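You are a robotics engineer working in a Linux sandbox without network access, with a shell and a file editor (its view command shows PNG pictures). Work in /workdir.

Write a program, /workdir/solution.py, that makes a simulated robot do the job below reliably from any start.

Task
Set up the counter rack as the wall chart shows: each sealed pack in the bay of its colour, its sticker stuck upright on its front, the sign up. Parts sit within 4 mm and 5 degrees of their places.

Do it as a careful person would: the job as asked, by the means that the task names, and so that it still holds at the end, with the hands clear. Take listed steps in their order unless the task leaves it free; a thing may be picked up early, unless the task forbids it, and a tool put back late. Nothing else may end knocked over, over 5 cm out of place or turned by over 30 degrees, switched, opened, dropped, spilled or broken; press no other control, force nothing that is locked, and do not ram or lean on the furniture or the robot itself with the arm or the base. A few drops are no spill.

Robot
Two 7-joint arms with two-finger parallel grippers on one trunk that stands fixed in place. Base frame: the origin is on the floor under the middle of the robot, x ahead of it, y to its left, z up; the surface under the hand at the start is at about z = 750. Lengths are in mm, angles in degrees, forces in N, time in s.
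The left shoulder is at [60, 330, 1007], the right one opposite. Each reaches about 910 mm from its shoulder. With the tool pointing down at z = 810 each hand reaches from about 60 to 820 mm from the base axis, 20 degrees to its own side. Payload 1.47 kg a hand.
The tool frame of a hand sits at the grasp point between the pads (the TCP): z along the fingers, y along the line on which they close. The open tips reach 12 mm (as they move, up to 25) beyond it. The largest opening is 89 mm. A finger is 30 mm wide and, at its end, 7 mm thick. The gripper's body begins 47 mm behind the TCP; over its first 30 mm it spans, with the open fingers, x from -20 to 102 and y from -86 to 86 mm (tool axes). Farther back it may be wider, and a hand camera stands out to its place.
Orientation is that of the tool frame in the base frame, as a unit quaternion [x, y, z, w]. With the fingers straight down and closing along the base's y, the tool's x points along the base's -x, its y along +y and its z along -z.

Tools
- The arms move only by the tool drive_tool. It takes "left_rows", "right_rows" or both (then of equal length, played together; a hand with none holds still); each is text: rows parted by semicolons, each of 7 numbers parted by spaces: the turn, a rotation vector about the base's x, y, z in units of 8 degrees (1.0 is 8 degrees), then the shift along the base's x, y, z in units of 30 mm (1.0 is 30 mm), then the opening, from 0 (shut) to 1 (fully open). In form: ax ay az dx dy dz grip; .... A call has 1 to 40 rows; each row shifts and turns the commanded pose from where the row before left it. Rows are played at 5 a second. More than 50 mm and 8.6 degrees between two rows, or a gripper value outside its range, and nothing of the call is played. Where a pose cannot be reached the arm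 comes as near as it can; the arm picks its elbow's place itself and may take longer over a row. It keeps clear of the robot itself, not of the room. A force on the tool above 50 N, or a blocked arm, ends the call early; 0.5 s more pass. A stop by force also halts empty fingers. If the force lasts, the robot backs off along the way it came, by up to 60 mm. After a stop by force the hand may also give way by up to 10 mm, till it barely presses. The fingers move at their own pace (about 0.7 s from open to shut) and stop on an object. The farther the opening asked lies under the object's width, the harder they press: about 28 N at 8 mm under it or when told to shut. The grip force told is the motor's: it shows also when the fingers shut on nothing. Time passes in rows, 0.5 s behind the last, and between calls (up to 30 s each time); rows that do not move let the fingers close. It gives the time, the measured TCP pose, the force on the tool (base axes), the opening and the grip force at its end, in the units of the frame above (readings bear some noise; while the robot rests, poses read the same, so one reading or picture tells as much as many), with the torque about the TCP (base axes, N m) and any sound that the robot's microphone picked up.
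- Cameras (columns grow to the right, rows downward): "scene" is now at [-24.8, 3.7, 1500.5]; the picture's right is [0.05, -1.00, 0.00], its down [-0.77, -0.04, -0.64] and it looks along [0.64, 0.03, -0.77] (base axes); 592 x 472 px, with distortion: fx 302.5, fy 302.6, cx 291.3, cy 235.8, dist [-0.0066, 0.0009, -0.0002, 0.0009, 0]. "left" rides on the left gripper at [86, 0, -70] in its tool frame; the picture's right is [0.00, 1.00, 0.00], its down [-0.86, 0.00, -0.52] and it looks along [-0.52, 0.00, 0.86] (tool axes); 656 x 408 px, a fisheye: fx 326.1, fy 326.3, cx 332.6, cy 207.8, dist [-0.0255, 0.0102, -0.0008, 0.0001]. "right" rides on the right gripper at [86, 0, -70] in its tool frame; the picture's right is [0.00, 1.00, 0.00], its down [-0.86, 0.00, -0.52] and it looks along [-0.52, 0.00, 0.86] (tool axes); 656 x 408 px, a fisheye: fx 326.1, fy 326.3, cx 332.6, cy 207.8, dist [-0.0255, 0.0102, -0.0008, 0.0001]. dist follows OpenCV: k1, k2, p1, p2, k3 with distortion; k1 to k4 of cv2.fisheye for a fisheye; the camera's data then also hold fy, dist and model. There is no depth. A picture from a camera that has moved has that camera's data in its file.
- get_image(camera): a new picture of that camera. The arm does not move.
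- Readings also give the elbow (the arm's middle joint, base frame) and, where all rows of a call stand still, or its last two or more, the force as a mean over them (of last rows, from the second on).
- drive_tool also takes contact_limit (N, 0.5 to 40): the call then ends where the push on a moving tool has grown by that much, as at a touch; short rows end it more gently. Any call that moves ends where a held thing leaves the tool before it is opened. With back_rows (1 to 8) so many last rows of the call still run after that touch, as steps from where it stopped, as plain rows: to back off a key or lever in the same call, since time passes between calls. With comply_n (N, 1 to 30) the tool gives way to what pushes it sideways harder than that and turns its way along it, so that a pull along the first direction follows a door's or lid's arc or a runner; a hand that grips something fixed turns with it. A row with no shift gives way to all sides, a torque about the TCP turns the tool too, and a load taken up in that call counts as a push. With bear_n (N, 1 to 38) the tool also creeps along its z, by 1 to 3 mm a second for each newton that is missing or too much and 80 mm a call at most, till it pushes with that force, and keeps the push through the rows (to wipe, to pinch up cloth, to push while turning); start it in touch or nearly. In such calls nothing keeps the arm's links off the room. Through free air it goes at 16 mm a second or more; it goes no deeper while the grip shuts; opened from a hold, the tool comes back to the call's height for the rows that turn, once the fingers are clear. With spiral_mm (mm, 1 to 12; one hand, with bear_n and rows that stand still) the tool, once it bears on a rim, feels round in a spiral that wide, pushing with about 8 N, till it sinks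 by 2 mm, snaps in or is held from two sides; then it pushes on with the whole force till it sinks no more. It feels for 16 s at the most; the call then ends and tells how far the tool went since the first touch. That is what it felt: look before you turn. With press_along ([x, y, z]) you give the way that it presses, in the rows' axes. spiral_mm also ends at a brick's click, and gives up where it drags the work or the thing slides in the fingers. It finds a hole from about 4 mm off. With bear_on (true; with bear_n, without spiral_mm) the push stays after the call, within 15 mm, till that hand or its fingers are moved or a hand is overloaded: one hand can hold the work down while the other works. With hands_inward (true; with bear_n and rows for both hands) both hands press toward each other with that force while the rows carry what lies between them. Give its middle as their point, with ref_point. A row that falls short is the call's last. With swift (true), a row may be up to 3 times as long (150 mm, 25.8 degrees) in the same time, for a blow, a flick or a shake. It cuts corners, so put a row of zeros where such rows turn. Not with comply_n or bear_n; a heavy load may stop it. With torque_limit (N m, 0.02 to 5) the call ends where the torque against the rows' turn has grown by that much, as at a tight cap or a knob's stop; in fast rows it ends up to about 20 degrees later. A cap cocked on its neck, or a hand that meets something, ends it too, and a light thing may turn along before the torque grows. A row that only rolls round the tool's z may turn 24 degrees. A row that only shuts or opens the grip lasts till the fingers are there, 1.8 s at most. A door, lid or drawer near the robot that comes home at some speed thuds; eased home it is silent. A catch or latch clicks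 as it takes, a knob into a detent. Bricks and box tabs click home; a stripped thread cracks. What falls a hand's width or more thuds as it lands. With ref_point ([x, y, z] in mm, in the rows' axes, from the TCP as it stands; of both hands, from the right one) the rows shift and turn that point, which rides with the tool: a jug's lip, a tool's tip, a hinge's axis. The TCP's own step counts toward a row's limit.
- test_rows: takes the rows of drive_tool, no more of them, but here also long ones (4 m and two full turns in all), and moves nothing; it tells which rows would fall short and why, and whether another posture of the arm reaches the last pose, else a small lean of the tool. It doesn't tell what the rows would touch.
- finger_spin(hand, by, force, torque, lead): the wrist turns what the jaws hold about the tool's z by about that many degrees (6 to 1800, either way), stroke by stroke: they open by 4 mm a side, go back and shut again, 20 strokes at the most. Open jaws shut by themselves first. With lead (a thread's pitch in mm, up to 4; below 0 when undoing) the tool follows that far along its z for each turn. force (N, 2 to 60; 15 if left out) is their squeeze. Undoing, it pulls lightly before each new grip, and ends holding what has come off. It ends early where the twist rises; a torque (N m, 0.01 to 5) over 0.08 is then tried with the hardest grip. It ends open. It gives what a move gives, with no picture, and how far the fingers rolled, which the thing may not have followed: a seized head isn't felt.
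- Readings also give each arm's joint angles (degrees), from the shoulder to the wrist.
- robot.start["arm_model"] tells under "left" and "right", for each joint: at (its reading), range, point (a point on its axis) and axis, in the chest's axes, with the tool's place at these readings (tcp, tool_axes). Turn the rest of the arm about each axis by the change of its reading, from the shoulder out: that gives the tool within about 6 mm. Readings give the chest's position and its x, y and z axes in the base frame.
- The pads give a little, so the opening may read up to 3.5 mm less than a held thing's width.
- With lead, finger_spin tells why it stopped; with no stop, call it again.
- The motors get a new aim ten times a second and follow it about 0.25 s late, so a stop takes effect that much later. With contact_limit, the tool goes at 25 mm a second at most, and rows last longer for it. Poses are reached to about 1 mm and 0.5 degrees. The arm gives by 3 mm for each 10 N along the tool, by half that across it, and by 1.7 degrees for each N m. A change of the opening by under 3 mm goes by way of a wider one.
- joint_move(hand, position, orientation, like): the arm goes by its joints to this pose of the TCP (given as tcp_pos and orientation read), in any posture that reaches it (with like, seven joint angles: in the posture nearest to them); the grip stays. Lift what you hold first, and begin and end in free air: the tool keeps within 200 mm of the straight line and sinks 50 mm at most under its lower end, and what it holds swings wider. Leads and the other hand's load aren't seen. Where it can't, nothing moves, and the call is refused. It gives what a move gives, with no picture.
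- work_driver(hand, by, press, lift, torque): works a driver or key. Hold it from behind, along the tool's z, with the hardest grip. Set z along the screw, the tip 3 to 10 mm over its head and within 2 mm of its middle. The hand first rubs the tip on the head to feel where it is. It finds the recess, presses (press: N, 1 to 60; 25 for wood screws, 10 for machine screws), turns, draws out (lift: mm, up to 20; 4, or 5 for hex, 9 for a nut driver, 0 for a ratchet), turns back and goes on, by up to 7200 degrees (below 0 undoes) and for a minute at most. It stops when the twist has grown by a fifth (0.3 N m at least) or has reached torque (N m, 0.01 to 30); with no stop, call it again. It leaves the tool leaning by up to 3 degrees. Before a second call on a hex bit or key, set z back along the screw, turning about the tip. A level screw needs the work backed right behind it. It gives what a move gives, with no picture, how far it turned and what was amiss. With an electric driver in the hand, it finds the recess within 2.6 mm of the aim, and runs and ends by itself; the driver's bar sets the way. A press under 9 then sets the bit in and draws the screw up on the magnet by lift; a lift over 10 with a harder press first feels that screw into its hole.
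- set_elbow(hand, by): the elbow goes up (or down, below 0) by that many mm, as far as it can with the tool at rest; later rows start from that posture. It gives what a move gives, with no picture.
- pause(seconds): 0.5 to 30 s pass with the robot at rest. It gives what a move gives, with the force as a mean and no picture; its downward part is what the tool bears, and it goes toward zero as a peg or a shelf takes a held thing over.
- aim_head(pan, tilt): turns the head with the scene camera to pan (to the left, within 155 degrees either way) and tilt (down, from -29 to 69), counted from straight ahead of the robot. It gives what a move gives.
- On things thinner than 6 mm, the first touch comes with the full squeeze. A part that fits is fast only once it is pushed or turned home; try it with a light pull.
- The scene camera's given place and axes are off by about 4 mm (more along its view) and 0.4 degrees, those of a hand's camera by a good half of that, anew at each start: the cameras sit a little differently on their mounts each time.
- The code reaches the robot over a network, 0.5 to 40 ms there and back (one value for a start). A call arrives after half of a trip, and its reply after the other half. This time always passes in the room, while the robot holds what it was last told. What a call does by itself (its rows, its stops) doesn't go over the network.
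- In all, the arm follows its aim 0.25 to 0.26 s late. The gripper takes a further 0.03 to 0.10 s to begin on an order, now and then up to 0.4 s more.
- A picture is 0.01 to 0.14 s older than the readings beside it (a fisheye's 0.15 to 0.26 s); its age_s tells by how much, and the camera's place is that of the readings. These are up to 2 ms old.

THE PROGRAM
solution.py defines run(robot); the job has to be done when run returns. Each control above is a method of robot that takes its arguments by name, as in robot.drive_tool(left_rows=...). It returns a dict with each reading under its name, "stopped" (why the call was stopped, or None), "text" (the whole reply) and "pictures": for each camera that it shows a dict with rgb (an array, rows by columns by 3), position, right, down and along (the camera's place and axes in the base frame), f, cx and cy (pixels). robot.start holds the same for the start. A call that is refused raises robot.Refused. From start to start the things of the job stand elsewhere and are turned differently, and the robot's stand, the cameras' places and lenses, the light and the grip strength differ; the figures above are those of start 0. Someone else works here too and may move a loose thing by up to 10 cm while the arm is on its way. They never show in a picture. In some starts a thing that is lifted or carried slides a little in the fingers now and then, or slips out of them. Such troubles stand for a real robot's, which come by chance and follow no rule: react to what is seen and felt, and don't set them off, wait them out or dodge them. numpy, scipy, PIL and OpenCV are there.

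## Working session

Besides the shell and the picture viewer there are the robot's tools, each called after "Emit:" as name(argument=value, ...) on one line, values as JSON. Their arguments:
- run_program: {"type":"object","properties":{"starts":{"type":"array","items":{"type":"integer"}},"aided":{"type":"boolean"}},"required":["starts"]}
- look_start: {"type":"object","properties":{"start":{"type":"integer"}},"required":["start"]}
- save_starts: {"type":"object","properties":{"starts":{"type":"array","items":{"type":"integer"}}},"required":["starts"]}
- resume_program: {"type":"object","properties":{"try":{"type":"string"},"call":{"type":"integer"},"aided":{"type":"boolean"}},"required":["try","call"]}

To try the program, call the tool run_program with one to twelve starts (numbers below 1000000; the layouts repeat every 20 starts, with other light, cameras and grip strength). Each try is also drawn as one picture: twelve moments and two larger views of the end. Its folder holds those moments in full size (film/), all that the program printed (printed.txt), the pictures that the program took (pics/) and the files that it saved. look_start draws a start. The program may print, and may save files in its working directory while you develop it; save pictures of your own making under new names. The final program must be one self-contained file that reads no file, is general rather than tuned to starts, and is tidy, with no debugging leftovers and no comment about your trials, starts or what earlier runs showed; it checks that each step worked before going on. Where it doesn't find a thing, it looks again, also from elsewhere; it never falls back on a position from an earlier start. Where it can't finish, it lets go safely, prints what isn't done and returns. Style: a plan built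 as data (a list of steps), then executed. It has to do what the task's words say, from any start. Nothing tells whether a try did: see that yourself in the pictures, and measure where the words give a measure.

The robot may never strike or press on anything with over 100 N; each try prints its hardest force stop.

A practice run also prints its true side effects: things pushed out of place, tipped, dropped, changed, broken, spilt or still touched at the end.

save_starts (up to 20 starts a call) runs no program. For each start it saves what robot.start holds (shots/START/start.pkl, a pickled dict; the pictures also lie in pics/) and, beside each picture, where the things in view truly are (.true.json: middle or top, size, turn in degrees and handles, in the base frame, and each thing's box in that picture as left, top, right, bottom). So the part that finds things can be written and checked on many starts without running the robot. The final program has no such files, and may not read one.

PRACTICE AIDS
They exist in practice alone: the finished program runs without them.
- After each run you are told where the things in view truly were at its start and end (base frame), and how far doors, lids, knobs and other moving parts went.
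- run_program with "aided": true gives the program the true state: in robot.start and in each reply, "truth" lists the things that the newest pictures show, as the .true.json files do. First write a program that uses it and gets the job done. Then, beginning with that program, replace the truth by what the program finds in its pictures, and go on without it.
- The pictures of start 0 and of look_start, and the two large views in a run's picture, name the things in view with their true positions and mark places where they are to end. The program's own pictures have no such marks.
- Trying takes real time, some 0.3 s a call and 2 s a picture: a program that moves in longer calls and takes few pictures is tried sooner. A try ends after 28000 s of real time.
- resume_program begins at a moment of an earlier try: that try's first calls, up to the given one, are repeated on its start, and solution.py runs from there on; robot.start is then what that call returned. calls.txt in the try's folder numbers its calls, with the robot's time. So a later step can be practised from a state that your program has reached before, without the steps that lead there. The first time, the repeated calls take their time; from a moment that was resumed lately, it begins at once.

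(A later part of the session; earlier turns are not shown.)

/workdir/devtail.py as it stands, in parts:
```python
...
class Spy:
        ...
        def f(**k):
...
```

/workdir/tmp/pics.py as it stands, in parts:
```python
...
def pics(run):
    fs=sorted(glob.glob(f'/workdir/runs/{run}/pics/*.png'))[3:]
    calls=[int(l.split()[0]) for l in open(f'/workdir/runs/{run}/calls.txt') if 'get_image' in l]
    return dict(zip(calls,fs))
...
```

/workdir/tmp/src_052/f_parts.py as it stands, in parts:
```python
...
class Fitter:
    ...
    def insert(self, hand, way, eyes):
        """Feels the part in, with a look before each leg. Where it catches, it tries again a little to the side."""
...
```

```bash
cd /workdir; cat src/d_control.py src/e_cell.py
```

```text
# ---------------------------------------------------------------- moving the arms

class Trouble(Exception):
    """A step can't go on as planned."""


class Kinematics:
    def __init__(self, start, side):
        model = start["arm_model"][side]
        chest = Pose(start["chest position"], np.transpose(start["chest axes"]))
        self.home, self.limits = np.array(model["at"]), np.array(model["range"])
        self.points = chest(model["point"])
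        self.axes = np.array([unit(chest.R @ axis) for axis in model["axis"]])
        self.tool = chest * Pose(model["tcp"], np.transpose(model["tool_axes"]))

    def forward(self, joints):
        """The tool's pose, a point on each joint's axis, and the axes."""
        turns = Rotation.from_rotvec(self.axes * (joints - self.home)[:, None], degrees=True).as_matrix()
        R, p, points, axes = np.eye(3), np.zeros(3), [], []
        for step, point, axis in zip(turns, self.points, self.axes):
            points.append(R @ point + p)
            axes.append(R @ axis)
            R, p = R @ step, points[-1] - R @ step @ point
        return Pose(p, R) * self.tool, np.array(points), np.array(axes)

    def inverse(self, goal, joints):
        """The joint angles near the given ones that reach the goal, or None. A shift of 300 mm counts as a radian."""
        for _ in range(25):
            tool, points, axes = self.forward(joints)
            miss = np.r_[(goal.p - tool.p) / 300, np.radians(rotvec(goal.R @ tool.R.T))]
            if np.linalg.norm(miss) < 0.004:
                return joints
            jacobian = np.vstack([np.cross(axes, tool.p - points).T / 300, axes.T])
            step = np.degrees(jacobian.T @ np.linalg.solve(jacobian @ jacobian.T + 1e-3 * np.eye(6), miss))
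            joints = np.clip(joints + step * min(1, 30 / abs(step).max()), self.limits[:, 0] + 2, self.limits[:, 1] - 2)
        return None

    def strain(self, joints):
        """Grows near the joints' limits, with a stretched arm or wrist, and with a low elbow or wrist."""
        play = np.minimum(joints - self.limits[:, 0], self.limits[:, 1] - joints)
        elbow, wrist = self.forward(joints)[1][3:5, 2] - TABLE
        lacks = np.r_[20 - play, 0.7 * (60 - joints[3]), 0.7 * (20 - abs(joints[5])), (350 - elbow) / 5, (190 - wrist) / 2]
        return np.sum(np.maximum(0, lacks) ** 2) / 10 + abs(joints[2]) / 15

    def follow(self, path, joints):
        """The greatest strain on the way along the path from these joint angles."""
        worst = 0
        for goal in path:
            joints = self.inverse(goal, joints)
            if joints is None:
                return np.inf
            worst = max(worst, self.strain(joints))
        return worst

    def posture(self, path):
        """The easiest joint angles for path[0] from which the rest of the path can be followed, and the strain."""
        to_goal = path[0].p - self.points[0]
        bearing = np.degrees(np.arctan2(to_goal[1], to_goal[0])) * np.sign(self.axes[0][2])
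        best = None, np.inf
        for swivel in (0, 50, -50):
            for roll in (-110, 0, 110):
                joints = self.inverse(path[0], np.array([bearing + swivel, -10, -0.8 * swivel, 110, 0, 70, roll]))
                if joints is not None and self.strain(joints) < best[1] - 1:
                    strain = self.follow(path, joints)
                    best = (joints, strain) if strain < best[1] else best
        return best


class Hand:
    def __init__(self, robot, side, readings):
        self.robot, self.side, self.readings = robot, side, readings
        self.outward = Y if side == "left" else -Y
        self.arm = Kinematics(robot.start, side)
        self.aim, self.opening = self.pose, FULL_OPENING
        self.mount_error, self.table_colour = None, GREY
        self.load, self.hold = None, None

    def _read(self, name):
        return np.array(self.readings[f"{self.side}_{name}"], float)

    pose = property(lambda self: Pose(self._read("tcp_pos"), Rotation.from_quat(self._read("orientation")).as_matrix()))
    joints = property(lambda self: self._read("joint angles"))
    width = property(lambda self: float(self._read("grip_width")))

    def solids(self):
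        return [solid.carried(self.pose) for solid in hand_solids(self.width)]

    def _note(self, reply, goal, slack):
        """Takes in a reply. A push by either hand resets the commanded pose, so `aim` is drawn toward the readings."""
        self.readings.update(reply)
        if self.load:
            self.load.pose = self.pose * self.hold
        distance, angle = self.pose.gap(goal)
        on_course = not reply["stopped"] and distance < slack and angle < slack / 2
        self.aim = goal.toward(self.pose, 0.35 if on_course else 1)
        return on_course

    def _rows(self, poses):
        """The rows that lead from the pose last commanded through these poses."""
        rows = [(*rotvec(end.R @ start.R.T) / 8, *(end.p - start.p) / 30, self.opening / FULL_OPENING)
                for start, end in zip([self.aim, *poses], poses)]
        return {f"{self.side}_rows": ";".join(" ".join(f"{value:.5f}" for value in row) for row in rows)}

    def reaches(self, path):
        return "fall short" not in self.robot.test_rows(**self._rows(thinned(path, 40)))["text"]

    def drive(self, *goals, step=25.0, rest=1, **options):
        """Goes straight from goal to goal, `step` mm a row at most. Tells whether it arrived."""
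        poses = between([self.aim, *goals], step, min(8.2, step / 1.5)) + [(self.aim, *goals)[-1]] * rest
        for first in range(0, len(poses), 40):
            batch = poses[first:first + 40]
            if not self._note(self.robot.drive_tool(**self._rows(batch), **options), batch[-1], 6 + step / 5):
                return False
        return True

    def move(self, *goals, **options):
        if not self.drive(*goals, **options):
            raise Trouble(f"the {self.side} hand didn't arrive ({self.readings['stopped'] or 'out of reach'})")

    def feel(self, *goals, step=5.0):
        """Goes slowly and stops at a touch. Tells whether it arrived."""
        return self.drive(*goals, step=step, contact_limit=5)

    def press(self, direction, *goals, **options):
        """Bears lightly along the direction, while standing or on the way through the goals."""
        self.drive(*goals, step=4, rest=1 if goals else 10, bear_n=3, press_along=direction.tolist(), **options)
        self.aim = self.pose

    def grip(self, opening):
        if opening != self.opening:
            self.opening = opening
            self.drive(rest=3)

    def back_off(self, distance):
        self.move(self.aim * Pose(-distance * Z), step=10)

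    def swing(self, goal, joints):
        """Goes by its joints, through free air."""
        reply = self.robot.joint_move(hand=self.side, position=goal.p.tolist(), like=joints.tolist(),
                                      orientation=Rotation.from_matrix(goal.R).as_quat().tolist())
        if not self._note(reply, goal, 8):
            raise Trouble(f"the {self.side} hand didn't arrive ({reply['stopped']})")

    def raise_elbow(self):
        """An elbow that has sunk toward the chest is in the other arm's way."""
        if self._read("elbow")[2] < self.arm.points[0][2] + 270:
            self._note(self.robot.set_elbow(hand=self.side, by=300), self.aim, 8)

    def aloft(self, pose, height, joints):
        """The pose at that height at least, drawn in toward the shoulder as far as the arm needs it."""
        pose = pose.shifted(max(0, height - pose.p[2]) * Z)
        inward = unit((self.arm.points[0] - pose.p) * (1, 1, 0))
        for by in range(0, 200, 20):
            reaching = self.arm.inverse(pose.shifted(by * inward), joints)
            if reaching is not None and reaching[3] > 45:
                return pose.shifted(by * inward), reaching
        return pose, joints

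    def picture(self):
        self.readings.update(self.robot.pause(seconds=0.5))
        return self.robot.get_image(camera=self.side)["pictures"][self.side]


# ---------------------------------------------------------------- the work cell: what is where, and how to get about

TABLE_SOLID = Box(Pose(), (0, -1500, 0), (1500, 1500, TABLE))
SURVEY_SPOTS = {"right": [(440, -300, 1070)], "left": [(440, 30, 1070), (440, 320, 1070)]}
SURVEY_SHIFTS = [(0, 0, 0), (70, 70, -20), (30, -70, 0)]


class Cell:
    def __init__(self, robot):
        readings = dict(robot.start)
        self.hands = {side: Hand(robot, side, readings) for side in ("right", "left")}
        self.rack, self.sign, self.stand, self.bowl, self.posts = Rack(), Sign(), Stand(), Bowl(), [Post(), Post()]
        self.packs = {flavour: Pack(flavour) for flavour in FLAVOURS}
        self.stickers = {flavour: Sticker(flavour) for flavour in FLAVOURS}
        self.footprints, self.survey_shifts = np.empty((0, 2)), itertools.cycle(SURVEY_SHIFTS)

    things = property(lambda self: [self.rack, self.sign, self.stand, self.bowl, *self.packs.values(), *self.posts])

    def other(self, hand):
        return self.hands["left" if hand.side == "right" else "right"]

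    def obstacles(self, *but):
        return [solid for thing in self.things if thing not in but for solid in thing.solids()]

    def is_on_table(self, point):
        """Whether the point lies well within the ground on which things have been seen."""
        return (ConvexHull(self.footprints).equations @ (*point[:2], 1)).max() < -20

    # seeing

    def look(self, hand):
        picture = hand.picture()
        hands = [solid.carried(hand.pose) for solid in hand_solids(hand.width)[:8]] + self.other(hand).solids()
        if hand.mount_error is None:
            error, quality = mount_error_from(picture, hand.width)
            hand.mount_error = error if quality > 0.6 else Pose()
            hand.table_colour = View(picture).without(hands).table_colour()
        return View(picture, hand.mount_error, hand.table_colour).without(hands)

    def unblocked(self, views, thing):
        """The views without whatever stands in front of the thing; for a post, also without the rack's like wood."""
        if thing is self.rack:
            covers = [solid for other in self.things if other is not thing for solid in other.cover()]
            return [view.without(covers) for view in views]
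        points, alike = thing.pose(0.7 * skin_of(thing.shape, 30)), self.rack.solids() if thing in self.posts else []
        sights = [np.linspace(points, view.pose.p, 50).reshape(-1, 3) for view in views]
        return [view.without(alike + [solid for solid in self.obstacles(thing) if room(sight, [solid]) < -1])
                for view, sight in zip(views, sights)]

    def put(self, thing, pose):
        """Notes a thing's pose. What sits in the rack goes with the rack."""
        thing.pose = pose
        for part in self.things:
            if part.place:
                part.pose = self.rack.pose * part.place

    def find(self, thing, views, area, least_merit=0):
        """Seeks the thing within the area, clear of all others."""
        skin, others = skin_of(thing.shape), self.obstacles(thing, *[part for part in self.things if part.place])
        for pose, merit in thing.sightings(views, area):
            if merit > least_merit and room(pose(skin), others) > -5 and room(pose(0.5 * skin), others) > 0:
                self.put(thing, pose)
                return True
        return False

    def find_fallen(self, thing, views):
        """Seeks a part that has fallen. It may lean on something, and the sign may lie on its side."""
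        others, best = self.obstacles(thing), 0
        for guise in (Sign(), ToppledSign()) if thing is self.sign else (thing,):
            for tilt in (np.eye(3), *guise.tilts):
                for pose, merit in guise.sightings(views, WORK_AREA, tilt):
                    gap = room(pose(skin_of(guise.shape)), others)
                    merit *= (gap > -8) * (1 if pose.is_level else 0.85 * (gap < 8))
                    if merit > best:
                        best, guise.pose, guise.fallen = merit, pose, True
                        self.sign = guise if isinstance(guise, Sign) else self.sign
        return best > 0

    def recognise(self, thing, views):
        """Notes just where a thing stands, if that is about where it did. Gives the merit."""
        pose, merit = thing.judge(self.unblocked(views, thing), thing.pose)
        if merit:
            self.put(thing, pose)
        return merit

    def track(self, thing, views):
        """Finds a thing again: where it was, or where someone has moved it."""
        merit, nearby = self.recognise(thing, views), np.r_[thing.pose.p[:2] - 130, thing.pose.p[:2] + 130]
        return merit > 0.6 or self.find(thing, self.unblocked(views, thing), nearby, 1.3 * merit) or merit > 0

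    def track_neighbours(self, thing, views):
        for other in self.things:
            if other not in (thing, self.rack) and other.pose and not other.place:
                clear = self.unblocked(views, other)
                if other.shown(clear) > 0.8 and other.likeness(clear, other.pose) < other.least_likeness:
                    self.track(other, views)

    def track_rack(self, views):
        """Notes where just the rack stands, while a part is on its way to it."""
        if not self.recognise(self.rack, views):
            raise Trouble("the rack isn't where it was")

    def survey(self):
        """Looks over the whole table, and again from other spots while something is missing."""
        for _ in SURVEY_SHIFTS:
            shift, views = next(self.survey_shifts), []
            for side, hand in self.hands.items():
                for spot in SURVEY_SPOTS[side]:
                    self.go(hand, Pose(np.add(spot, shift), DOWN), opening=FULL_OPENING)
                    views.append(self.look(hand))
                self.park(hand)
            if self.find_rack(views) and self.find_loose_things(views):
                return
        if not self.rack.bays:
            raise Trouble("the rack and its bays aren't to be seen")

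    def find_rack(self, views):
        rack = self.rack
        if not (rack.pose and self.track(rack, views) or self.find(rack, views, WORK_AREA)):
            return False
        rack.bays = rack.bays or rack.read_bays(views)
        return bool(rack.bays and self.recognise(rack, views))

    def find_loose_things(self, views):
        """Tells whether all were seen. One that wasn't still counts as standing where it last did."""
        loose = [thing for thing in self.things if thing is not self.rack and not thing.place]
        lost = {thing: thing.pose for thing in loose if thing.fallen or not (thing.pose and self.track(thing, views))}
        for thing in lost:
            thing.pose = None
        found = []
        for thing in sorted(lost, key=lambda thing: thing.fallen):
            clear = [view.without(self.obstacles()) for view in views]
            found.append(self.find_fallen(thing, clear) if thing.fallen else self.find(thing, clear, WORK_AREA))
        for thing, pose in lost.items():
            thing.pose = thing.pose or pose
        self.footprints = np.vstack([self.footprints, skin_of(self.obstacles(self.bowl), 100)[:, :2]])
        return all(found)

    def refit(self, thing, views, grasp_point):
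        """Finds a held thing that may have slid or turned between the pads. Gives its pose and how well that fits."""
        views, pivot = self.unblocked(views, thing), Pose(thing.pose.inverse()(grasp_point))
        edges = [thing.edges(view, thing.pose) for view in views]

        def merit(poses):
            points = np.array([pose(thing.pattern.points) for pose in poses])
            support = sum(edge_support(view, poses, lines, 1.6) + thing.pattern.stands_out(view, points)
                          for view, lines in zip(views, edges))
            return support - 0.002 * np.array([np.hypot(*pose.gap(thing.pose)) for pose in poses])

        slides = np.array(list(itertools.product(*[range(-21 * free, 21 * free + 1, 3) for free in thing.play])))
        poses = [(thing.pose * pivot).nudged(slide) * pivot.inverse() for slide in slides]
        merits, guesses = merit(poses), [thing.pose]
        for _ in range(4):
            guesses.append(poses[merits.argmax()])
            merits[np.linalg.norm(slides - slides[merits.argmax()], axis=1) < 8] = -np.inf
        freedom = np.where(thing.play, 15, (0.7, 1, 1, 0.5, 0.5, 0.5))
        poses, fits = zip(*[thing.fit(views, guess, freedom, reaches=(5, 4, 3, 2, 2, 2)) for guess in guesses])
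        best = np.argmax(merit(poses) + fits)
        return poses[best], fits[best]

    # getting about

    def clearance(self, hand, skin, poses, *but):
        return room(np.vstack([pose(skin) for pose in poses]), self.obstacles(hand.load, *but))

    def go(self, hand, *path, opening):
        """Takes the hand to path[0], in a posture from which it can follow the rest of the path."""
        goal, (joints, strain) = path[0], hand.arm.posture(path)
        if joints is None:
            raise Trouble(f"the {hand.side} arm can't reach that far")
        skin, straight = skin_of(hand_solids(max(opening, hand.width)), 20), between([hand.aim, goal], 30, 15)
        room_at_ends = self.clearance(hand, skin, [hand.aim, goal])
        hand.opening = hand.opening if hand.load else opening
        if (self.clearance(hand, skin, straight) >= min(30, room_at_ends - 1)
                and hand.arm.follow([*straight, *path], hand.joints) < strain + 20 and hand.reaches([*straight, *path])):
            return hand.move(goal, step=35)
        height = max([TABLE + 150, *skin_of([TABLE_SOLID, *self.obstacles()], 3000)[:, 2]]) + 125
        if hand.aim.p[2] < height - 5:
            hand.drive(hand.aloft(hand.aim, height, hand.joints)[0], step=35)
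        if hand.pose.p[2] < height - 30:
            raise Trouble(f"the {hand.side} hand can't rise clear of the things")
        hand.swing(*hand.aloft(goal, height, joints))
        if hand.aim.gap(goal)[0] > 2:
            hand.move(goal, step=35)

    def park(self, hand):
        spot = Pose((330, 0, 1080) + 560 * hand.outward, DOWN)
        if hand.pose.gap(spot)[0] > 20:
            self.go(hand, spot, opening=hand.opening)
        hand.raise_elbow()

    def routes(self, skin, start, end, *but):
        """Ways from above start to above end: turning the short or the long way round, straight or bowed inward."""
        for bow, winding in itertools.product((0, 120), (0, -np.sign(rotvec(end.R @ start.R.T)[2]))):
            corners = [start.toward(end, k / 4) for k in range(5)]
            corners = [Pose(pose.p - bow * np.sin(k * np.pi / 4) * X, turn(Z, 90 * k * winding) @ pose.R)
                       for k, pose in enumerate(corners)]
            yield self.lifted(skin, [start] + between(corners, 16, 8), *but)

    def carry(self, hand, goal):
        """Takes the hand and what it holds to above the goal, by the route that is easiest on the arm."""
        routes = self.routes(loaded_skin(hand.width, hand.load, hand.hold), hand.aim, goal, hand.load)
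        easiest = min(routes, key=lambda route: hand.arm.follow([*route[::2], goal], hand.joints) + len(route) / 4)
        hand.move(*easiest, step=16)

    def lifted(self, skin, poses, *but):
        """The poses, raised into one arch that passes over everything."""
        obstacles, heights = [TABLE_SOLID, *self.obstacles(*but)], []
        for pose in poses:
            points, lift = pose(skin), 0
            while (lack := 20 - room(points + lift * Z, obstacles)) > 0:
                lift += lack + 4
            heights.append(pose.p[2] + lift)
        heights = ndimage.maximum_filter1d(heights, 5)
        heights = np.minimum(np.maximum.accumulate(heights), np.maximum.accumulate(heights[::-1])[::-1])
        return [pose.shifted((height - pose.p[2]) * Z) for pose, height in zip(poses, heights)]
```

```bash
cd /workdir; cat src/f_parts.py; cat tmp/pics.py; for s in 174 180 191 198; do echo == $s; cat runs/052_start$s/printed.txt; done
```

```text
# ---------------------------------------------------------------- putting parts into the rack

TOLERANCE = np.array([4.0, 5.0])
HOVER = 70 * Z
SOCKET_ALONG, SOCKET_BACK, SOCKET_FLOOR, SIGN_HEIGHT = 120.0, 45.0, 12.0, 190.0
DRAGS = (30, 50, 75, 100, 130)
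NUDGES = [(0, 0, 0), (0, 0, 0), (2, 0, 0), (-2, 0, 0), (0, -2, 0), (0, 2, 0)]

# A way to fit a part: by which hand, with the tool's pose on the part, and with the part's place in the rack.
Way = namedtuple("Way", "thing side grasp place")

# The openings to reach for a part, to squeeze it, while it is held, and to let it go; whether the other hand's camera
# helps; how far short of its place it may stop; how near to its place it must then be seen (a pack's tilt is hard to
# see, and is set by its bay); and the way in, as offsets from its place in the rack's axes.
Handling = namedtuple("Handling", "opening squeeze width release watched slack tolerance entry")
HANDLING = {Pack: Handling(66, 48, 56, 64, False, 4, TOLERANCE * (1, 2),
                           [Rack.backrest.R @ offset for offset in ((0, 42, 14), (0, 29, 1.7), (0, -0.5, 1.7))]),
            Post: Handling(32, 0, 14, 30, True, 15, TOLERANCE, [130 * Z, 45 * Z, -10 * Z]),
            Sign: Handling(42, 0, 23, 45, True, 5, TOLERANCE, [45 * Z, 26 * Z, -2 * Z]),
            ToppledSign: Handling(68, 0, 52, 66, True, 5, TOLERANCE, [45 * Z, 26 * Z, -2 * Z])}


def corner_drop(lean):
    """How far a leaning finger's lower corner lies under the middle of its tip."""
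    return 15 * np.sin(np.radians(lean))


def from_either_end(cell, way):
    """The way and its like from the part's other end; first the one by which the part is turned less."""
    other = way._replace(grasp=HALF_TURN * way.grasp, place=way.place * HALF_TURN)
    return sorted((way, other), key=lambda each: each.thing.pose.gap(cell.rack.pose * each.place)[1])


def waiting(things):
    """Those that are yet to be fitted and bear no other one: first any that leans, then the nearest."""
    things = [thing for thing in things if thing.pose and not thing.place]
    things.sort(key=lambda thing: (thing.pose.is_level, thing.pose.p[0]))
    leaning = {thing: skin_of(thing.cover()) for thing in things if not thing.pose.is_level}
    return [thing for thing in things
            if all(room(skin, thing.cover()) > 6 for other, skin in leaning.items() if other is not thing)] or things


def pack_ways(cell):
    return [Way(pack, side, leaning_grasp((0, -8, corner_drop(lean) - 10.5), Y, lean, 55), cell.rack.seat(pack.flavour))
            for pack in waiting(cell.packs.values()) for side in ("left", "right") for lean in (30, 20, 40, 12)]


def post_ways(cell, along):
    middle, hands = (along, SOCKET_BACK, SOCKET_FLOOR + 85), [("left", axes_from(-X, Y)), ("right", axes_from(X, -Y))]
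    ways = [Way(post, side, leaning_grasp((50, 0, corner_drop(lean) - 5), X, lean, 14), Pose(middle, axes))
            for side, axes in (hands if along < 0 else hands[::-1]) for lean in (45, 35) for post in waiting(cell.posts)]
    return [each for way in ways for each in from_either_end(cell, way)]


def sign_ways(cell):
    """An upright sign is held by its faces; one on its side by its top and bottom, and so put up from the front."""
    place, hands = Pose((0, SOCKET_BACK, SIGN_HEIGHT)), (("right", X), ("left", -X))
    if isinstance(cell.sign, ToppledSign):
        place *= Pose(R=turn(X, 90))
        return [Way(sign, side, leaning_grasp((along, 0, corner_drop(lean) - depth), toward, lean, 52), place)
                for sign in waiting([cell.sign]) for along, depth in ((0, 8), (0, 4), (-40, 7), (40, 7))
                for lean in (30, 10) for side, toward in hands]
    ways = [Way(sign, side, leaning_grasp((0, 0, 26 - depth), toward, lean, 23), place)
            for sign in waiting([cell.sign]) for side, toward in hands for lean, depth in ((45, 28), (50, 22), (35, 30))]
    return [each for way in ways for each in from_either_end(cell, way)]


class Fitter:
    """Takes parts from the table and fits them into the rack."""

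    def __init__(self, cell):
        self.cell, self.taken_from, self.tries = cell, None, Counter()

    def install(self, ways_of, *arguments):
        """Fits one more part, by any of the ways that ways_of(cell, *arguments) gives.

        A part and hand that have failed twice together make way for others."""
        cell = self.cell
        ways = sorted(ways_of(cell, *arguments), key=lambda way: self.tries[way.thing, way.side] // 2)
        if not ways:
            raise Trouble("the part isn't to be seen")
        hand, way, route = self.approach(ways)
        self.tries[way.thing, way.side] += 1
        self.taken_from = way.thing.pose
        self.grasp(hand, way, 0.85 * HOVER)
        hand.move(*route, self.entry(way)[0] * way.grasp, step=16)
        eyes = [hand, self.watcher(hand, way)] if HANDLING[type(way.thing)].watched else [hand]
        for _ in range(3):
            self.insert(hand, way, eyes)
            self.let_go(hand)
            if self.sits_right(way, eyes):
                aside = cell.rack.pose.inverse()(way.thing.pose.p) - way.place.p
                way.thing.place = way.place.shifted(aside * X)
                return
            self.grasp(hand, way, -55 * hand.aim.z, loose=False)
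            self.draw_out(hand, way)
        raise Trouble(f"the {way.thing.name} doesn't come to sit right")

    # planning

    def entry(self, way, nudge=(0, 0, 0)):
        """The part's poses on its way in."""
        return [self.cell.rack.pose * way.place.shifted(offset + nudge) for offset in HANDLING[type(way.thing)].entry]

    def room_to_grasp(self, way, pose):
        skin = skin_of(hand_solids(HANDLING[type(way.thing)].opening), 10)
        descent = [(pose * way.grasp).shifted(share * HOVER) for share in (0, 0.2, 0.5, 1)]
        return self.cell.clearance(self.cell.hands[way.side], skin, descent, way.thing)

    def routes(self, way, pose):
        """The routes by which the arm can bring the part from a pose, each with its cost and the tool's whole path."""
        arm, free = self.cell.hands[way.side].arm, self.room_to_grasp(way, pose)
        pick, entry = pose * way.grasp, [part * way.grasp for part in self.entry(way)]
        if free < 4 or arm.posture([pick.shifted(HOVER), pick])[1] > 80:
            return
        skin = loaded_skin(HANDLING[type(way.thing)].width, way.thing, way.grasp.inverse())
        for route in self.cell.routes(skin, pick, entry[0], way.thing):
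            path = [pick.shifted(HOVER), pick, *thinned(route, 2 + len(route) // 2), *entry]
            cost = arm.posture(path)[1] + 6 * max(0, 8 - free)
            if cost < 80:
                yield cost, route, path

    def plan(self, ways):
        """The first way that leaves the hand room and is easy on the arm, else the easiest; with its route and path."""
        best, least = None, np.inf
        for way in ways:
            for cost, route, path in self.routes(way, way.thing.pose):
                if cost < least:
                    best, least = (way, route, path), cost
                if least < 20:
                    return best
        return best

    def slides(self, ways):
        """The shifts that bring a part to where it can be grasped, each with its way. At need, they brush past the posts."""
        cell = self.cell
        lying = [way for way in ways if way.thing.draggable and way.thing.pose.p[2] < TABLE + 60
                 and cell.hands[way.side].arm.posture([part * way.grasp for part in self.entry(way)])[1] < 50]
        for brushed, length, way, bearing in itertools.product(([], cell.posts), DRAGS, lying, range(0, 360, 30)):
            thing, by = way.thing, length * turn(Z, bearing) @ X
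            skin, end = skin_of(thing.shape), thing.laid_flat(thing.pose).shifted(by)
            others = cell.obstacles(thing, *brushed)
            rooms = [room(thing.pose(skin) + share * by, others) for share in np.linspace(0, 1, length // 10 + 1)]
            if (cell.is_on_table(end.p) and min(rooms[1:]) > min(8, rooms[0]) and room(end(skin), cell.obstacles(thing)) > 0
                    and self.room_to_grasp(way, end) > 12 and any(cost < 50 for cost, *_ in self.routes(way, end))):
                yield way, by

    def plan_drag(self, ways):
        """A hand, a part that is hemmed in or leans, the fingertips' offset on it, and their path to slide it free."""
        for way, by in self.slides(ways):
            hand, skin = self.cell.hands[way.side], skin_of(hand_solids(0))
            for aside, roll in itertools.product((0, 7, -7), range(0, 360, 90)):
                offset = flat(0, 0, 0, roll) * Pose(aside * X)
                touch = self.touching(way.thing) * offset
                path = [touch.shifted(HOVER), touch, touch.shifted(by)]
                if self.cell.clearance(hand, skin, path, way.thing) > 5 and hand.arm.posture(path)[1] < 60:
                    return hand, way.thing, offset, path
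        raise Trouble(f"there is no way to grasp the {ways[0].thing.name}")

    @staticmethod
    def touching(thing):
        """The upright tool's pose with its shut fingertips on the part."""
        return Pose(thing.pose(thing.draggable.p) + tip_reach(0) * Z, thing.laid_flat(thing.pose).R @ thing.draggable.R)

    # picking up

    def hover(self, hand, thing, path, opening):
        """Brings the hand to the path's start. Tells whether a close look shows the part where it was taken to be."""
        cell, planned = self.cell, thing.pose
        cell.park(cell.other(hand))
        cell.go(hand, *path, opening=opening)
        views = [cell.look(hand)]
        if not cell.track(thing, views):
            raise Trouble(f"the {thing.name} isn't where it was")
        cell.track_neighbours(thing, views)
        return max(thing.pose.gap(planned)) < 8

    def drag(self, hand, thing, offset, path):
        if not self.hover(hand, thing, path, 0):
            return
        touch, by = self.touching(thing) * offset, path[2].p - path[1].p
        if hand.feel(touch.shifted(4 * Z)):
            hand.press(-Z)
        if abs(hand.pose.p[2] - touch.p[2]) < (4 if thing.pose.is_level else 20):
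            hand.press(-Z, hand.aim.shifted(by))
            thing.pose = thing.laid_flat(thing.pose).shifted(by)
        hand.move(hand.aim.shifted(HOVER), step=12)
        if not self.cell.track(thing, [self.cell.look(hand)]):
            raise Trouble(f"the {thing.name} isn't where it was pushed")

    def approach(self, ways):
        """Brings a hand over a part that it can grasp and carry to its place."""
        for _ in range(8):
            plan = self.plan(ways)
            if not plan:
                self.drag(*self.plan_drag(ways))
                continue
            way, route, path = plan
            hand, thing = self.cell.hands[way.side], way.thing
            if self.hover(hand, thing, path, HANDLING[type(thing)].opening) and self.room_to_grasp(way, thing.pose) > 2:
                if hand.reaches(path):
                    return hand, way, route
                ways = [other for other in ways if other is not way] or ways
        raise Trouble(f"the {ways[0].thing.name} can't be approached")

    def grasp(self, hand, way, offset, loose=True):
        """Comes at the part from that offset and takes hold; of a loose one, only after a last look."""
        thing, handling, pick = way.thing, HANDLING[type(way.thing)], way.thing.pose * way.grasp
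        hand.move(pick.shifted(offset), step=10)
        if hand.feel(pick) and (not loose or self.lies_between_fingers(hand, thing)):
            hand.grip(handling.squeeze)
        if not self.holds(hand, thing):
            hand.grip(handling.opening)
            hand.move(hand.aim.shifted(offset), step=10)
            raise Trouble(f"the fingers didn't get round the {thing.name}")
        hand.load, hand.hold = thing, way.grasp.inverse()

    def lies_between_fingers(self, hand, thing):
        pose, fit = thing.fit(self.cell.unblocked([self.cell.look(hand)], thing), thing.pose, (3, 3, 0, 0, 0, 3))
        return fit > 0.48 and pose.gap(thing.pose)[0] < 4

    @staticmethod
    def holds(hand, thing):
        return abs(hand.width - HANDLING[type(thing)].width + 1) < 3.5

    # fitting

    def watcher(self, holder, way):
        """Turns the free hand's camera on the part, from where it leaves the holding arm room. Gives that hand."""
        hand, entry = self.cell.other(holder), self.entry(way)
        target = entry[1].p - 35 * Z
        for aside, distance in ((0.3, 300), (0.7, 320), (0.1, 350), (1.2, 370)):
            along = self.cell.rack.pose.R @ (aside * hand.outward[1], 1, -0.45 * np.hypot(aside, 1))
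            pose = viewpoint(target, along, distance)
            if hand.arm.posture([pose])[1] < 80:
                with suppress(hand.robot.Refused):
                    self.cell.go(hand, pose, opening=FULL_OPENING)
                    if holder.reaches([part * holder.hold.inverse() for part in entry]):
                        return hand
        raise Trouble(f"the {hand.side} hand finds no place to watch from")

    def measure(self, hand, eyes):
        """Sees how the part sits in the fingers, and where the rack stands."""
        cell, thing = self.cell, hand.load
        if not self.holds(hand, thing):
            raise Trouble(f"the {thing.name} has left the fingers")
        views = [cell.look(eye) for eye in eyes]
        pose, fit = cell.refit(thing, views, hand.pose.p)
        if fit > 0.3:
            slide, thing.pose, hand.hold = max(pose.gap(thing.pose)), pose, hand.pose.inverse() * pose
            if slide > 28:
                raise Trouble(f"the {thing.name} has slid too far in the fingers")
        cell.track_rack(views)

    def insert(self, hand, way, eyes):
        """Feels the part in, with a look before each leg. Where it catches, it tries again a little to the side."""
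        for nudge in NUDGES:
            for leg in (0, 1):
                self.measure(hand, eyes)
                entry = self.entry(way, nudge)
                if not hand.feel(*[part * hand.hold.inverse() for part in entry[leg:leg + 2]], step=4):
                    break
            short = (way.thing.pose.p - (self.cell.rack.pose * way.place).p) @ unit(entry[1].p - entry[2].p)
            if short < HANDLING[type(way.thing)].slack and self.holds(hand, way.thing):
                return
            self.draw_out(hand, way)
        raise Trouble(f"the {way.thing.name} won't go in")

    def draw_out(self, hand, way):
        first, second, last = self.entry(way)
        out = unit(second.p - last.p)
        hand.move(hand.aim.shifted(out * max(0, (second.p - way.thing.pose.p) @ out)), first * hand.hold.inverse(), step=8)

    def let_go(self, hand):
        thing, hand.load = hand.load, None
        hand.grip(HANDLING[type(thing)].release)
        hand.back_off(55)

    def sits_right(self, way, eyes):
        """Notes how the part sits, and tells whether that is its place. In doubt, it also looks from higher up."""
        cell, thing, views = self.cell, way.thing, []
        for again in (False, True, True):
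            if again:
                eyes[-1].drive(eyes[-1].aim.shifted(45 * Z) * Pose(-15 * Z))
            views += [cell.look(eye) for eye in eyes]
            cell.recognise(cell.rack, views)
            thing.pose = place = cell.rack.pose * way.place
            pose, fit = cell.refit(thing, views, place.p)
            thing.pose = pose if fit > thing.least_fit else None
            if thing.pose and all(pose.gap(place) < HANDLING[type(thing)].tolerance):
                return True
        if not thing.pose:
            thing.fallen = True
            raise Trouble(f"the {thing.name} isn't seen in its place")
        return False

    def put_down(self, hand):
        """Lays the held part back where it was taken from; one that has fallen must be sought anew."""
        cell, thing = self.cell, hand.load
        if not self.holds(hand, thing):
            thing.pose, thing.fallen, hand.load = None, True, None
            return
        cell.park(cell.other(hand))
        goal = self.taken_from * hand.hold.inverse()
        cell.carry(hand, goal)
        hand.feel(goal)
        self.let_go(hand)
        thing.pose = self.taken_from
import cv2,numpy as np,glob,sys
def pics(run):
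    fs=sorted(glob.glob(f'/workdir/runs/{run}/pics/*.png'))[3:]
    calls=[int(l.split()[0]) for l in open(f'/workdir/runs/{run}/calls.txt') if 'get_image' in l]
    return dict(zip(calls,fs))
if __name__=='__main__':
    d=pics(sys.argv[1]); cols=int(sys.argv[2]); sc=float(sys.argv[3]); a=[]
    for c in map(int,sys.argv[4:]):
        x=cv2.resize(np.clip(cv2.imread(d[c])*1.5,0,255).astype(np.uint8),None,fx=sc,fy=sc,interpolation=cv2.INTER_AREA)
        cv2.putText(x,'%d %s'%(c,d[c][-9:-4]),(5,18),0,.6,(0,255,255),2); a.append(x)
    a+=[a[0]*0]*(-len(a)%cols)
    cv2.imwrite('/workdir/tmp/o.png',np.vstack([np.hstack(a[i:i+cols]) for i in range(0,len(a),cols)]))
== 174
seat the first pack: the fingers didn't get round the berry pack
== 180
seat the third pack: the fingers didn't get round the tart pack
The berry sticker sits 9 mm and 0 degrees off its place.
== 191
seat the second pack: the fingers didn't get round the berry pack
The pillow sticker sits 15 mm and 0 degrees off its place.
== 198
seat the second pack: the fingers didn't get round the pillow pack
```

```bash
cd /workdir; for s in 174 180 191 198; do echo == $s; cut -c1-110 runs/052_start$s/calls.txt | head -0; wc -l runs/052_start$s/calls.txt; done; cut -c1-130 runs/052_start174/calls.txt | head -60; cat devtail.py | head -80; cat mk.sh
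```

```text
== 174
397 runs/052_start174/calls.txt
== 180
404 runs/052_start180/calls.txt
== 191
415 runs/052_start191/calls.txt
== 198
388 runs/052_start198/calls.txt
1 0.1 s test_rows
2 1.8 s drive_tool
3 2.8 s pause
4 2.9 s get_image
5 9.3 s joint_move
6 9.4 s test_rows
7 10.9 s drive_tool
8 11.9 s pause
9 12.0 s get_image
10 12.1 s test_rows
11 14.6 s drive_tool
12 15.6 s pause
13 15.7 s get_image
14 22.3 s joint_move
15 30.8 s joint_move
16 32.7 s drive_tool
17 33.8 s pause
18 33.8 s get_image
19 33.9 s test_rows
20 35.0 s drive_tool
21 38.2 s drive_tool
22 39.2 s pause
23 39.2 s get_image
24 41.2 s drive_tool
25 42.9 s drive_tool
26 44.7 s drive_tool
27 50.0 s joint_move
28 56.5 s joint_move
29 57.5 s pause
30 57.6 s get_image
31 64.2 s joint_move
32 70.5 s joint_move
33 71.6 s pause
34 71.6 s get_image
35 78.6 s joint_move
36 79.6 s pause
37 79.6 s get_image
38 79.7 s test_rows
39 82.0 s drive_tool
40 90.5 s joint_move
41 92.4 s drive_tool
42 93.5 s pause
43 93.5 s get_image
44 93.6 s test_rows
45 94.8 s drive_tool
46 97.9 s drive_tool
47 98.9 s pause
48 98.9 s get_image
49 100.8 s drive_tool
50 108.1 s drive_tool
51 109.2 s pause
52 109.2 s get_image
53 111.5 s drive_tool
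54 112.6 s pause
55 112.6 s get_image
56 115.5 s drive_tool
57 116.9 s drive_tool
58 118.8 s drive_tool
59 119.8 s pause
60 119.9 s get_image


import pickle, time, traceback
def angle_between(a, b): return np.degrees(np.arccos(np.clip(unit(a) @ unit(b), -1, 1)))
np.set_printoptions(suppress=True,precision=1,linewidth=200)
LOG=open('log.txt','w',buffering=1)
TIMES={}
def log(*a): print(*a,file=LOG)
NAMES={'tart':'tart','pillow':'pillow biscuit','berry':'berry biscuit','matcha':'matcha biscuit'}
def tname(th):
    if isinstance(th,Pack): return 'sealed %s pack'%NAMES[th.flavour.name]
    if isinstance(th,Sticker): return NAMES[th.flavour.name]+' sticker'
    return {'rack':'counter rack','sign':'shop sign','post':'sign post','bowl':'weighing bowl'}.get(th.name,th.name)
class Spy:
    def __init__(s,r):
        s.r=r; s.start=r.start; s.Refused=r.Refused; s.truth={}; s.n=0; s.last=dict(r.start); s.upd(r.start); s.cell=None; s.views=[]
    def upd(s,rep):
        T={}
        for t in rep.get('truth') or []: T.setdefault(t['name'],[]).append(t)
        for k,v in T.items(): s.truth[k]=(s.n,v)
        s.last.update(rep)
    def __getattr__(s,name):
        def f(**k):
            s.n+=1; t1=time.time()
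            try: rep=getattr(s.r,name)(**k); TIMES[name]=TIMES.get(name,0)+time.time()-t1
            except s.Refused as e: log('  #%d'%s.n,name,'REFUSED',e); raise
            s.upd(rep); who='/'.join(f.name for f in traceback.extract_stack()[-5:-1] if f.name not in('move','drive','picture','w','<listcomp>','_note'))
            if name=='get_image':
                c=k['camera']; C=s.cell
                st={'hands':{n:(h.mount_error and (h.mount_error.p,h.mount_error.R),h.table_colour,h.load and h.load.name) for n,h in C.hands.items()},
                    'things':[(t.name,t.pose and (t.pose.p,t.pose.R),t.place and (t.place.p,t.place.R)) for t in C.things+list(C.stickers.values())]}
                pickle.dump((rep['pictures'][c],rep.get('truth'),{a:b for a,b in s.last.items() if a not in('pictures','truth','arm_model')},c,st),open('%03d.pkl'%s.n,'wb'))
                log('  #%d'%s.n,'pic',c[0],who)
            elif name=='test_rows':
                if 'fall short' in rep['text']: log('  #%d'%s.n,'test',who,rep['text'][:150])
            elif name!='pause':
                h=k.get('hand') or ('left' if 'left_rows' in k else 'right')
                snd=[l for l in rep['text'].split('\n') if 'sound' in l or 'heard' in l]
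                log('  #%d'%s.n,name[:5],h[0],who,np.round(rep[h+'_tcp_pos']).astype(int),'F',rep[h+'_wrist_force'],'w',rep[h+'_grip_width'],('STOP '+rep['stopped'][:200].replace('the force on the tool changed by as much as was asked','TOUCH').split('; the commanded')[0]) if rep['stopped'] else '',*snd, np.round(rep[h+'_joint angles']).astype(int) if name=='joint_move' else '')
            return rep
        return f
    def err(s,th,pose,frame=None):
        n,ts=s.truth.get(tname(th),(0,[]))
        if not ts or pose is None or s.n-n>3: return '?'
        c=pose((0,0,{'rack':46,'sticker stand':30,'bowl':34}.get(th.name,0)))
        t=min(ts,key=lambda t:np.linalg.norm(c-t['centre'])); d=(c-t['centre'])@(frame or pose).R
        y=(np.degrees(np.arctan2(pose.x[1],pose.x[0]))-t['yaw']+90)%180-90
        return '%s y%.1f t%.0f/%d'%(d,y,angle_between(pose.z,Z),t['tilt'])
def wrap(cls,name,after,before=None):
    old=getattr(cls,name)
    def w(self,*a,**k):
        b=before(self,*a,**k) if before else None
        r=old(self,*a,**k); after(self,r,b,*a,**k); return r
    setattr(cls,name,w)
_run=run
def run(robot):
    S=Spy(robot); t0=time.time()
    wrap(Cell,'__init__',lambda c,*a:setattr(S,'cell',c))
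    def keep(th,r,b,*a,**k): th.lastfit=r[1]; th.lastpose=r[0]
    wrap(Thing,'fit',keep)
    def like(th,r,b,*a): th.lastlike=r
    wrap(Thing,'likeness',like)
    wrap(Cell,'recognise',lambda c,r,b,th,v:log('E recog',th.name,bool(r),'fit %.2f'%th.lastfit,'like %.2f'%getattr(th,'lastlike',0),'moved',np.array(th.pose.gap(b)),'err',S.err(th,th.pose)),lambda c,th,v:th.pose)
    wrap(Cell,'find',lambda c,r,b,th,*a:log('E find',th.name,r,r and th.pose.p[:2].round(),'err',S.err(th,th.pose)))
    def fell(c,r,b,th,v):
        th=c.sign if isinstance(th,Sign) else th
        log('E fallen',type(th).__name__,th.name,r,r and th.pose.p.round(),'err',S.err(th,th.pose))
    wrap(Cell,'find_fallen',fell)
    def refitted(c,r,b,th,*a):
        th.lastfit=r[1]; th.lastpose=r[0]
        log('E refit',th.name,'fit %.2f'%r[1],'moved',(th.pose.inverse()*r[0]).p,rotvec(th.pose.R.T@r[0].R),'err',S.err(th,r[0]),'was',S.err(th,th.pose))
    wrap(Cell,'refit',refitted)
    wrap(Fitter,'sits_right',lambda f,r,b,w,v:log('E sits',w.thing.name,r,'fit %.2f'%w.thing.lastfit,np.array(w.thing.pose.gap(f.cell.rack.pose*w.place))))
    wrap(Fitter,'lies_between_fingers',lambda f,r,b,h,th:log('E between',th.name,r,'fit %.2f'%th.lastfit,np.array(th.lastpose.gap(th.pose)),'err',S.err(th,th.pose)))
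    wrap(Labeller,'find_on_liner',lambda f,r,b,th:log('E liner',th.name,r,'fit %.2f'%getattr(th,'lastfit',0),'like %.2f'%getattr(th,'lastseek',0),'err',S.err(th,th.pose)))
    wrap(Sticker,'seek',lambda th,r,*a:setattr(th,'lastseek',r[1]))
    def spotted(f,r,b,th):
        held=f.right.load is th; near=th.pose if held else f.face(th)
        log('E spot',th.name,'measure' if held else 'check','fit %.2f'%th.lastfit,'like %.2f'%th.lastseek,'moved',(near.inverse()*th.lastpose).p,rotvec(near.R.T@th.lastpose.R),'err',S.err(th,th.lastpose))
    wrap(Labeller,'spot',spotted)
#!/bin/bash
cd /workdir
if [ -z "$1" ]; then cat src/[a-z]_*.py > solution.py; else cat src/[a-z]_*.py devtail.py "$@" > solution.py; fi
python3 -m py_compile solution.py
```

```bash
cd /workdir; python3 - <<'E'
import sys; sys.path.insert(0,'tmp')
from pics import pics
for s in (180,191,198):
    d=pics(f'052_start{s}')
    print(s,' '.join(f"{c}{f.split('_')[-1][0]}" for c,f in d.items()))
E
tail -n +80 devtail.py; cat tmp/cellof.py | head -40
```

```text
180 4r 9l 13l 18l 23l 28l 31l 36l 41l 46l 51l 54l 59l 64l 69l 76r 80l 83l 89l 94l 98l 101l 105l 108l 112l 115l 120l 125l 131l 135l 140l 145l 148l 153l 160r 165r 172l 187l 194r 199r 207l 222l 229r 234r 241l 256l 263r 268r 275l 290l 297l 302l 310l 312r 315l 317r 322l 324r 330r 336r 340r 345r 353r 355l 358r 360l 365r 367l 373r 378r 385r 387l 390r 392l 397r 399l
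191 4r 9l 13l 18l 23l 27l 31l 34l 38l 41l 45l 49l 52l 57l 60l 65l 76r 80l 83l 89l 94l 99l 102l 107l 112l 118l 122l 127l 132l 135l 140l 145l 151l 155l 160l 165l 168l 173l 180r 184r 191l 206l 213r 218r 225l 240l 247r 252r 259l 274l 281r 286r 293l 308l 315l 320l 329l 331r 334l 336r 341l 343r 351r 356r 363r 365l 368r 370l 375r 377l 384r 389r 396r 398l 401r 403l 408r 410l
198 4r 9l 13l 18l 23l 28l 31l 36l 41l 46l 53r 57l 60l 66l 71l 76l 79l 84l 89l 94l 98l 101l 106l 109l 114l 120l 124l 129l 134l 137l 142l 148r 153r 160l 175l 182r 187r 194l 209l 217r 222r 229l 244l 251r 256r 263l 278l 285l 290l 298l 300r 303l 305r 310l 312r 319l 324l 332l 334r 337l 339r 344l 346r 349l 351r 357r 362r 369r 371l 374r 376l 381r 383l
    wrap(Labeller,'spot',spotted)
    wrap(Fitter,'plan',lambda f,r,b,ways:log('E plan',r and (r[0].thing.name,r[0].side,'lean %.0f'%angle_between(r[2][1].z,-Z),len(r[1]))))
    wrap(Fitter,'plan_drag',lambda f,r,b,ways:log('E drag',r[1].name,r[0].side,r[3][2].p-r[3][1].p,r[2].p))
    OFF=open('offs.txt','w',buffering=1)
    wrap(Hand,'_note',lambda h,r,b,rep,goal,slack:OFF.write('#%d %s %s %.1f %.1f %s %s\n'%(S.n,h.side[0],int(bool(rep['stopped'])),*h.pose.gap(goal),h.pose.p-goal.p,'/'.join(f.name for f in traceback.extract_stack()[-7:-2] if f.name not in('w','<lambda>')))))
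    if 'cheat' in globals(): cheat(S)
    old=Trouble.__init__
    def noisy(self,*a): log('E TROUBLE',*a); old(self,*a)
    Trouble.__init__=noisy
    import builtins
    globals()['print']=lambda *a,**k:(builtins.print(*a,**k) if k else builtins.print('E >>',*a,file=LOG))
    wrap(Job,"carry_out",lambda *a,**k:0,lambda j,st,**k:log('E >>',st.title))
    try: _run(S)
    except Exception: log('E CRASH',traceback.format_exc()); builtins.print('CRASH')
    finally: log('E END clock',S.last.get('clock'),'calls',S.n,'real %.0f'%(time.time()-t0),'cpu %.0f'%time.process_time(),{k:round(v) for k,v in TIMES.items()})
exec(open('/workdir/dev.py').read())
class FakeRobot:
    Refused=RuntimeError
    def __init__(s,st): s.start=st
def cell_of(run,n):
    p,t,rd,c,st=load(glob.glob(f'/workdir/runs/{run}')[0]+'/%03d.pkl'%n)
    S=int(run.split('start')[1]); s0=start(S%20)
    cell=Cell(FakeRobot(s0)); cell.hands['left'].readings.update(rd)
    for h in cell.hands.values(): h.aim=h.pose
    for th,(name,po,pl) in zip(cell.things+list(cell.stickers.values()),st['things']):
        th.pose=po and Pose(*po); th.place=pl and Pose(*pl)
    cell.rack.bays=dict(zip(FLAVOURS,(-120,-40,40,120)))
    cell.footprints=skin_of(cell.obstacles(cell.bowl),100)[:,:2]
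    return cell
def plan_img(cell,extra=(),k=1.0):
    im=np.full((int(650*k),int(1200*k),3),255,np.uint8)
    f=lambda P:np.round(np.c_[600-P[:,1],900-P[:,0]]*k).astype(np.int32)
    for th in cell.things:
        for s in th.solids(): cv2.polylines(im,[cv2.convexHull(f(s.skin(30)))],True,(0,0,0),1)
    for s in extra: cv2.polylines(im,[cv2.convexHull(f(s.skin(30)))],True,(255,0,0),1)
    return im
_cell_of=cell_of
def cell_of(run,n):
    P=pics(run); first=[p[0] for p in P if 'survey' not in p[2]][0]
    a=_cell_of(run,first); c=_cell_of(run,n); c.footprints=np.vstack([a.footprints,c.footprints]); return c
```

```bash
cd /workdir; python3 - <<'E'
import sys,cv2,numpy as np; sys.path.insert(0,'tmp')
from pics import pics
a=[]
for s,cs in ((180,(187,222,256,290)),(191,(206,240,274,308))):
    d=pics(f'052_start{s}')
    for c in cs:
        x=np.clip(cv2.imread(d[c])*1.5,0,255).astype(np.uint8)
        cv2.putText(x,f'{s} {c}',(5,18),0,.6,(0,255,255),2); a.append(x)
cv2.imwrite('tmp/o.png',np.vstack([np.hstack(a[i:i+2]) for i in range(0,8,2)]))
E
```

```text
(no output)
```

View /workdir/tmp/o.png

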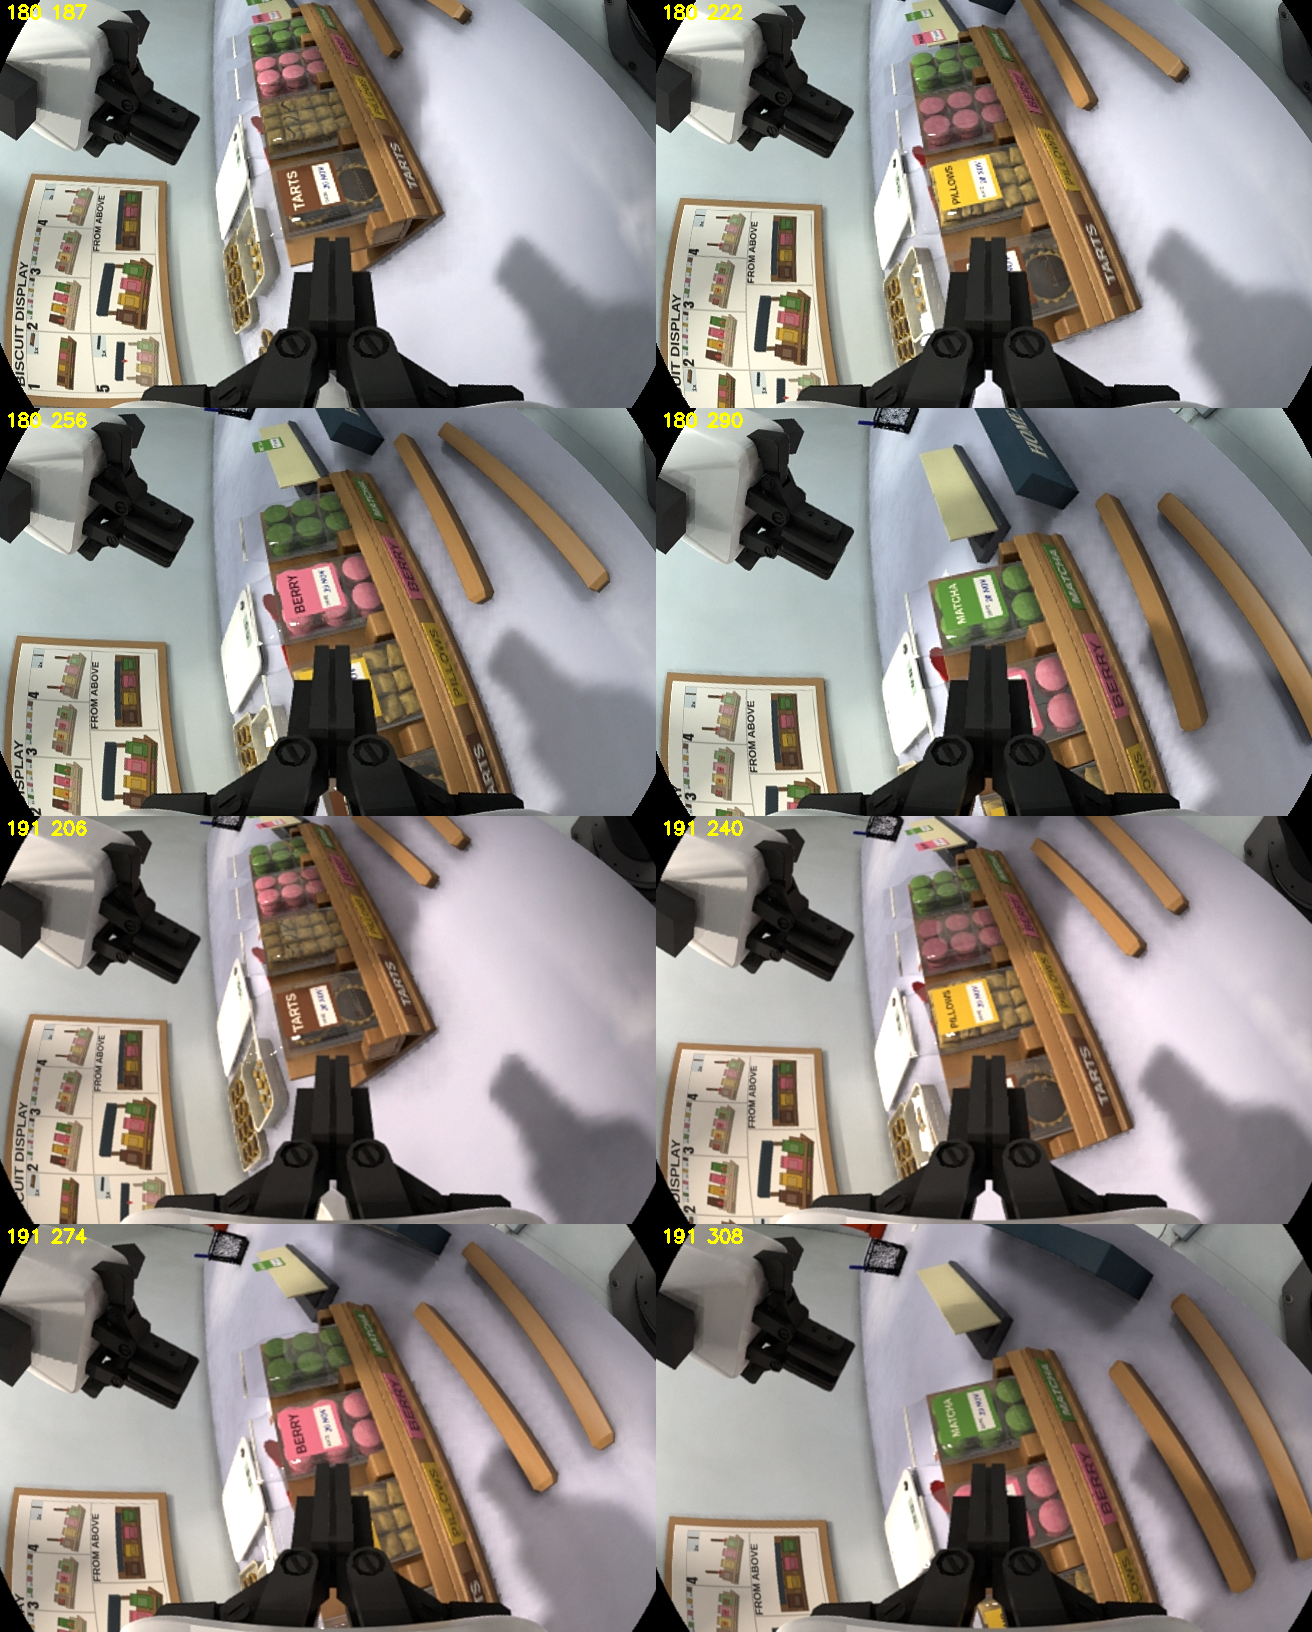

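```bash
cd /workdir; ./mk.sh /dev/null
```

```text
(no output)
```

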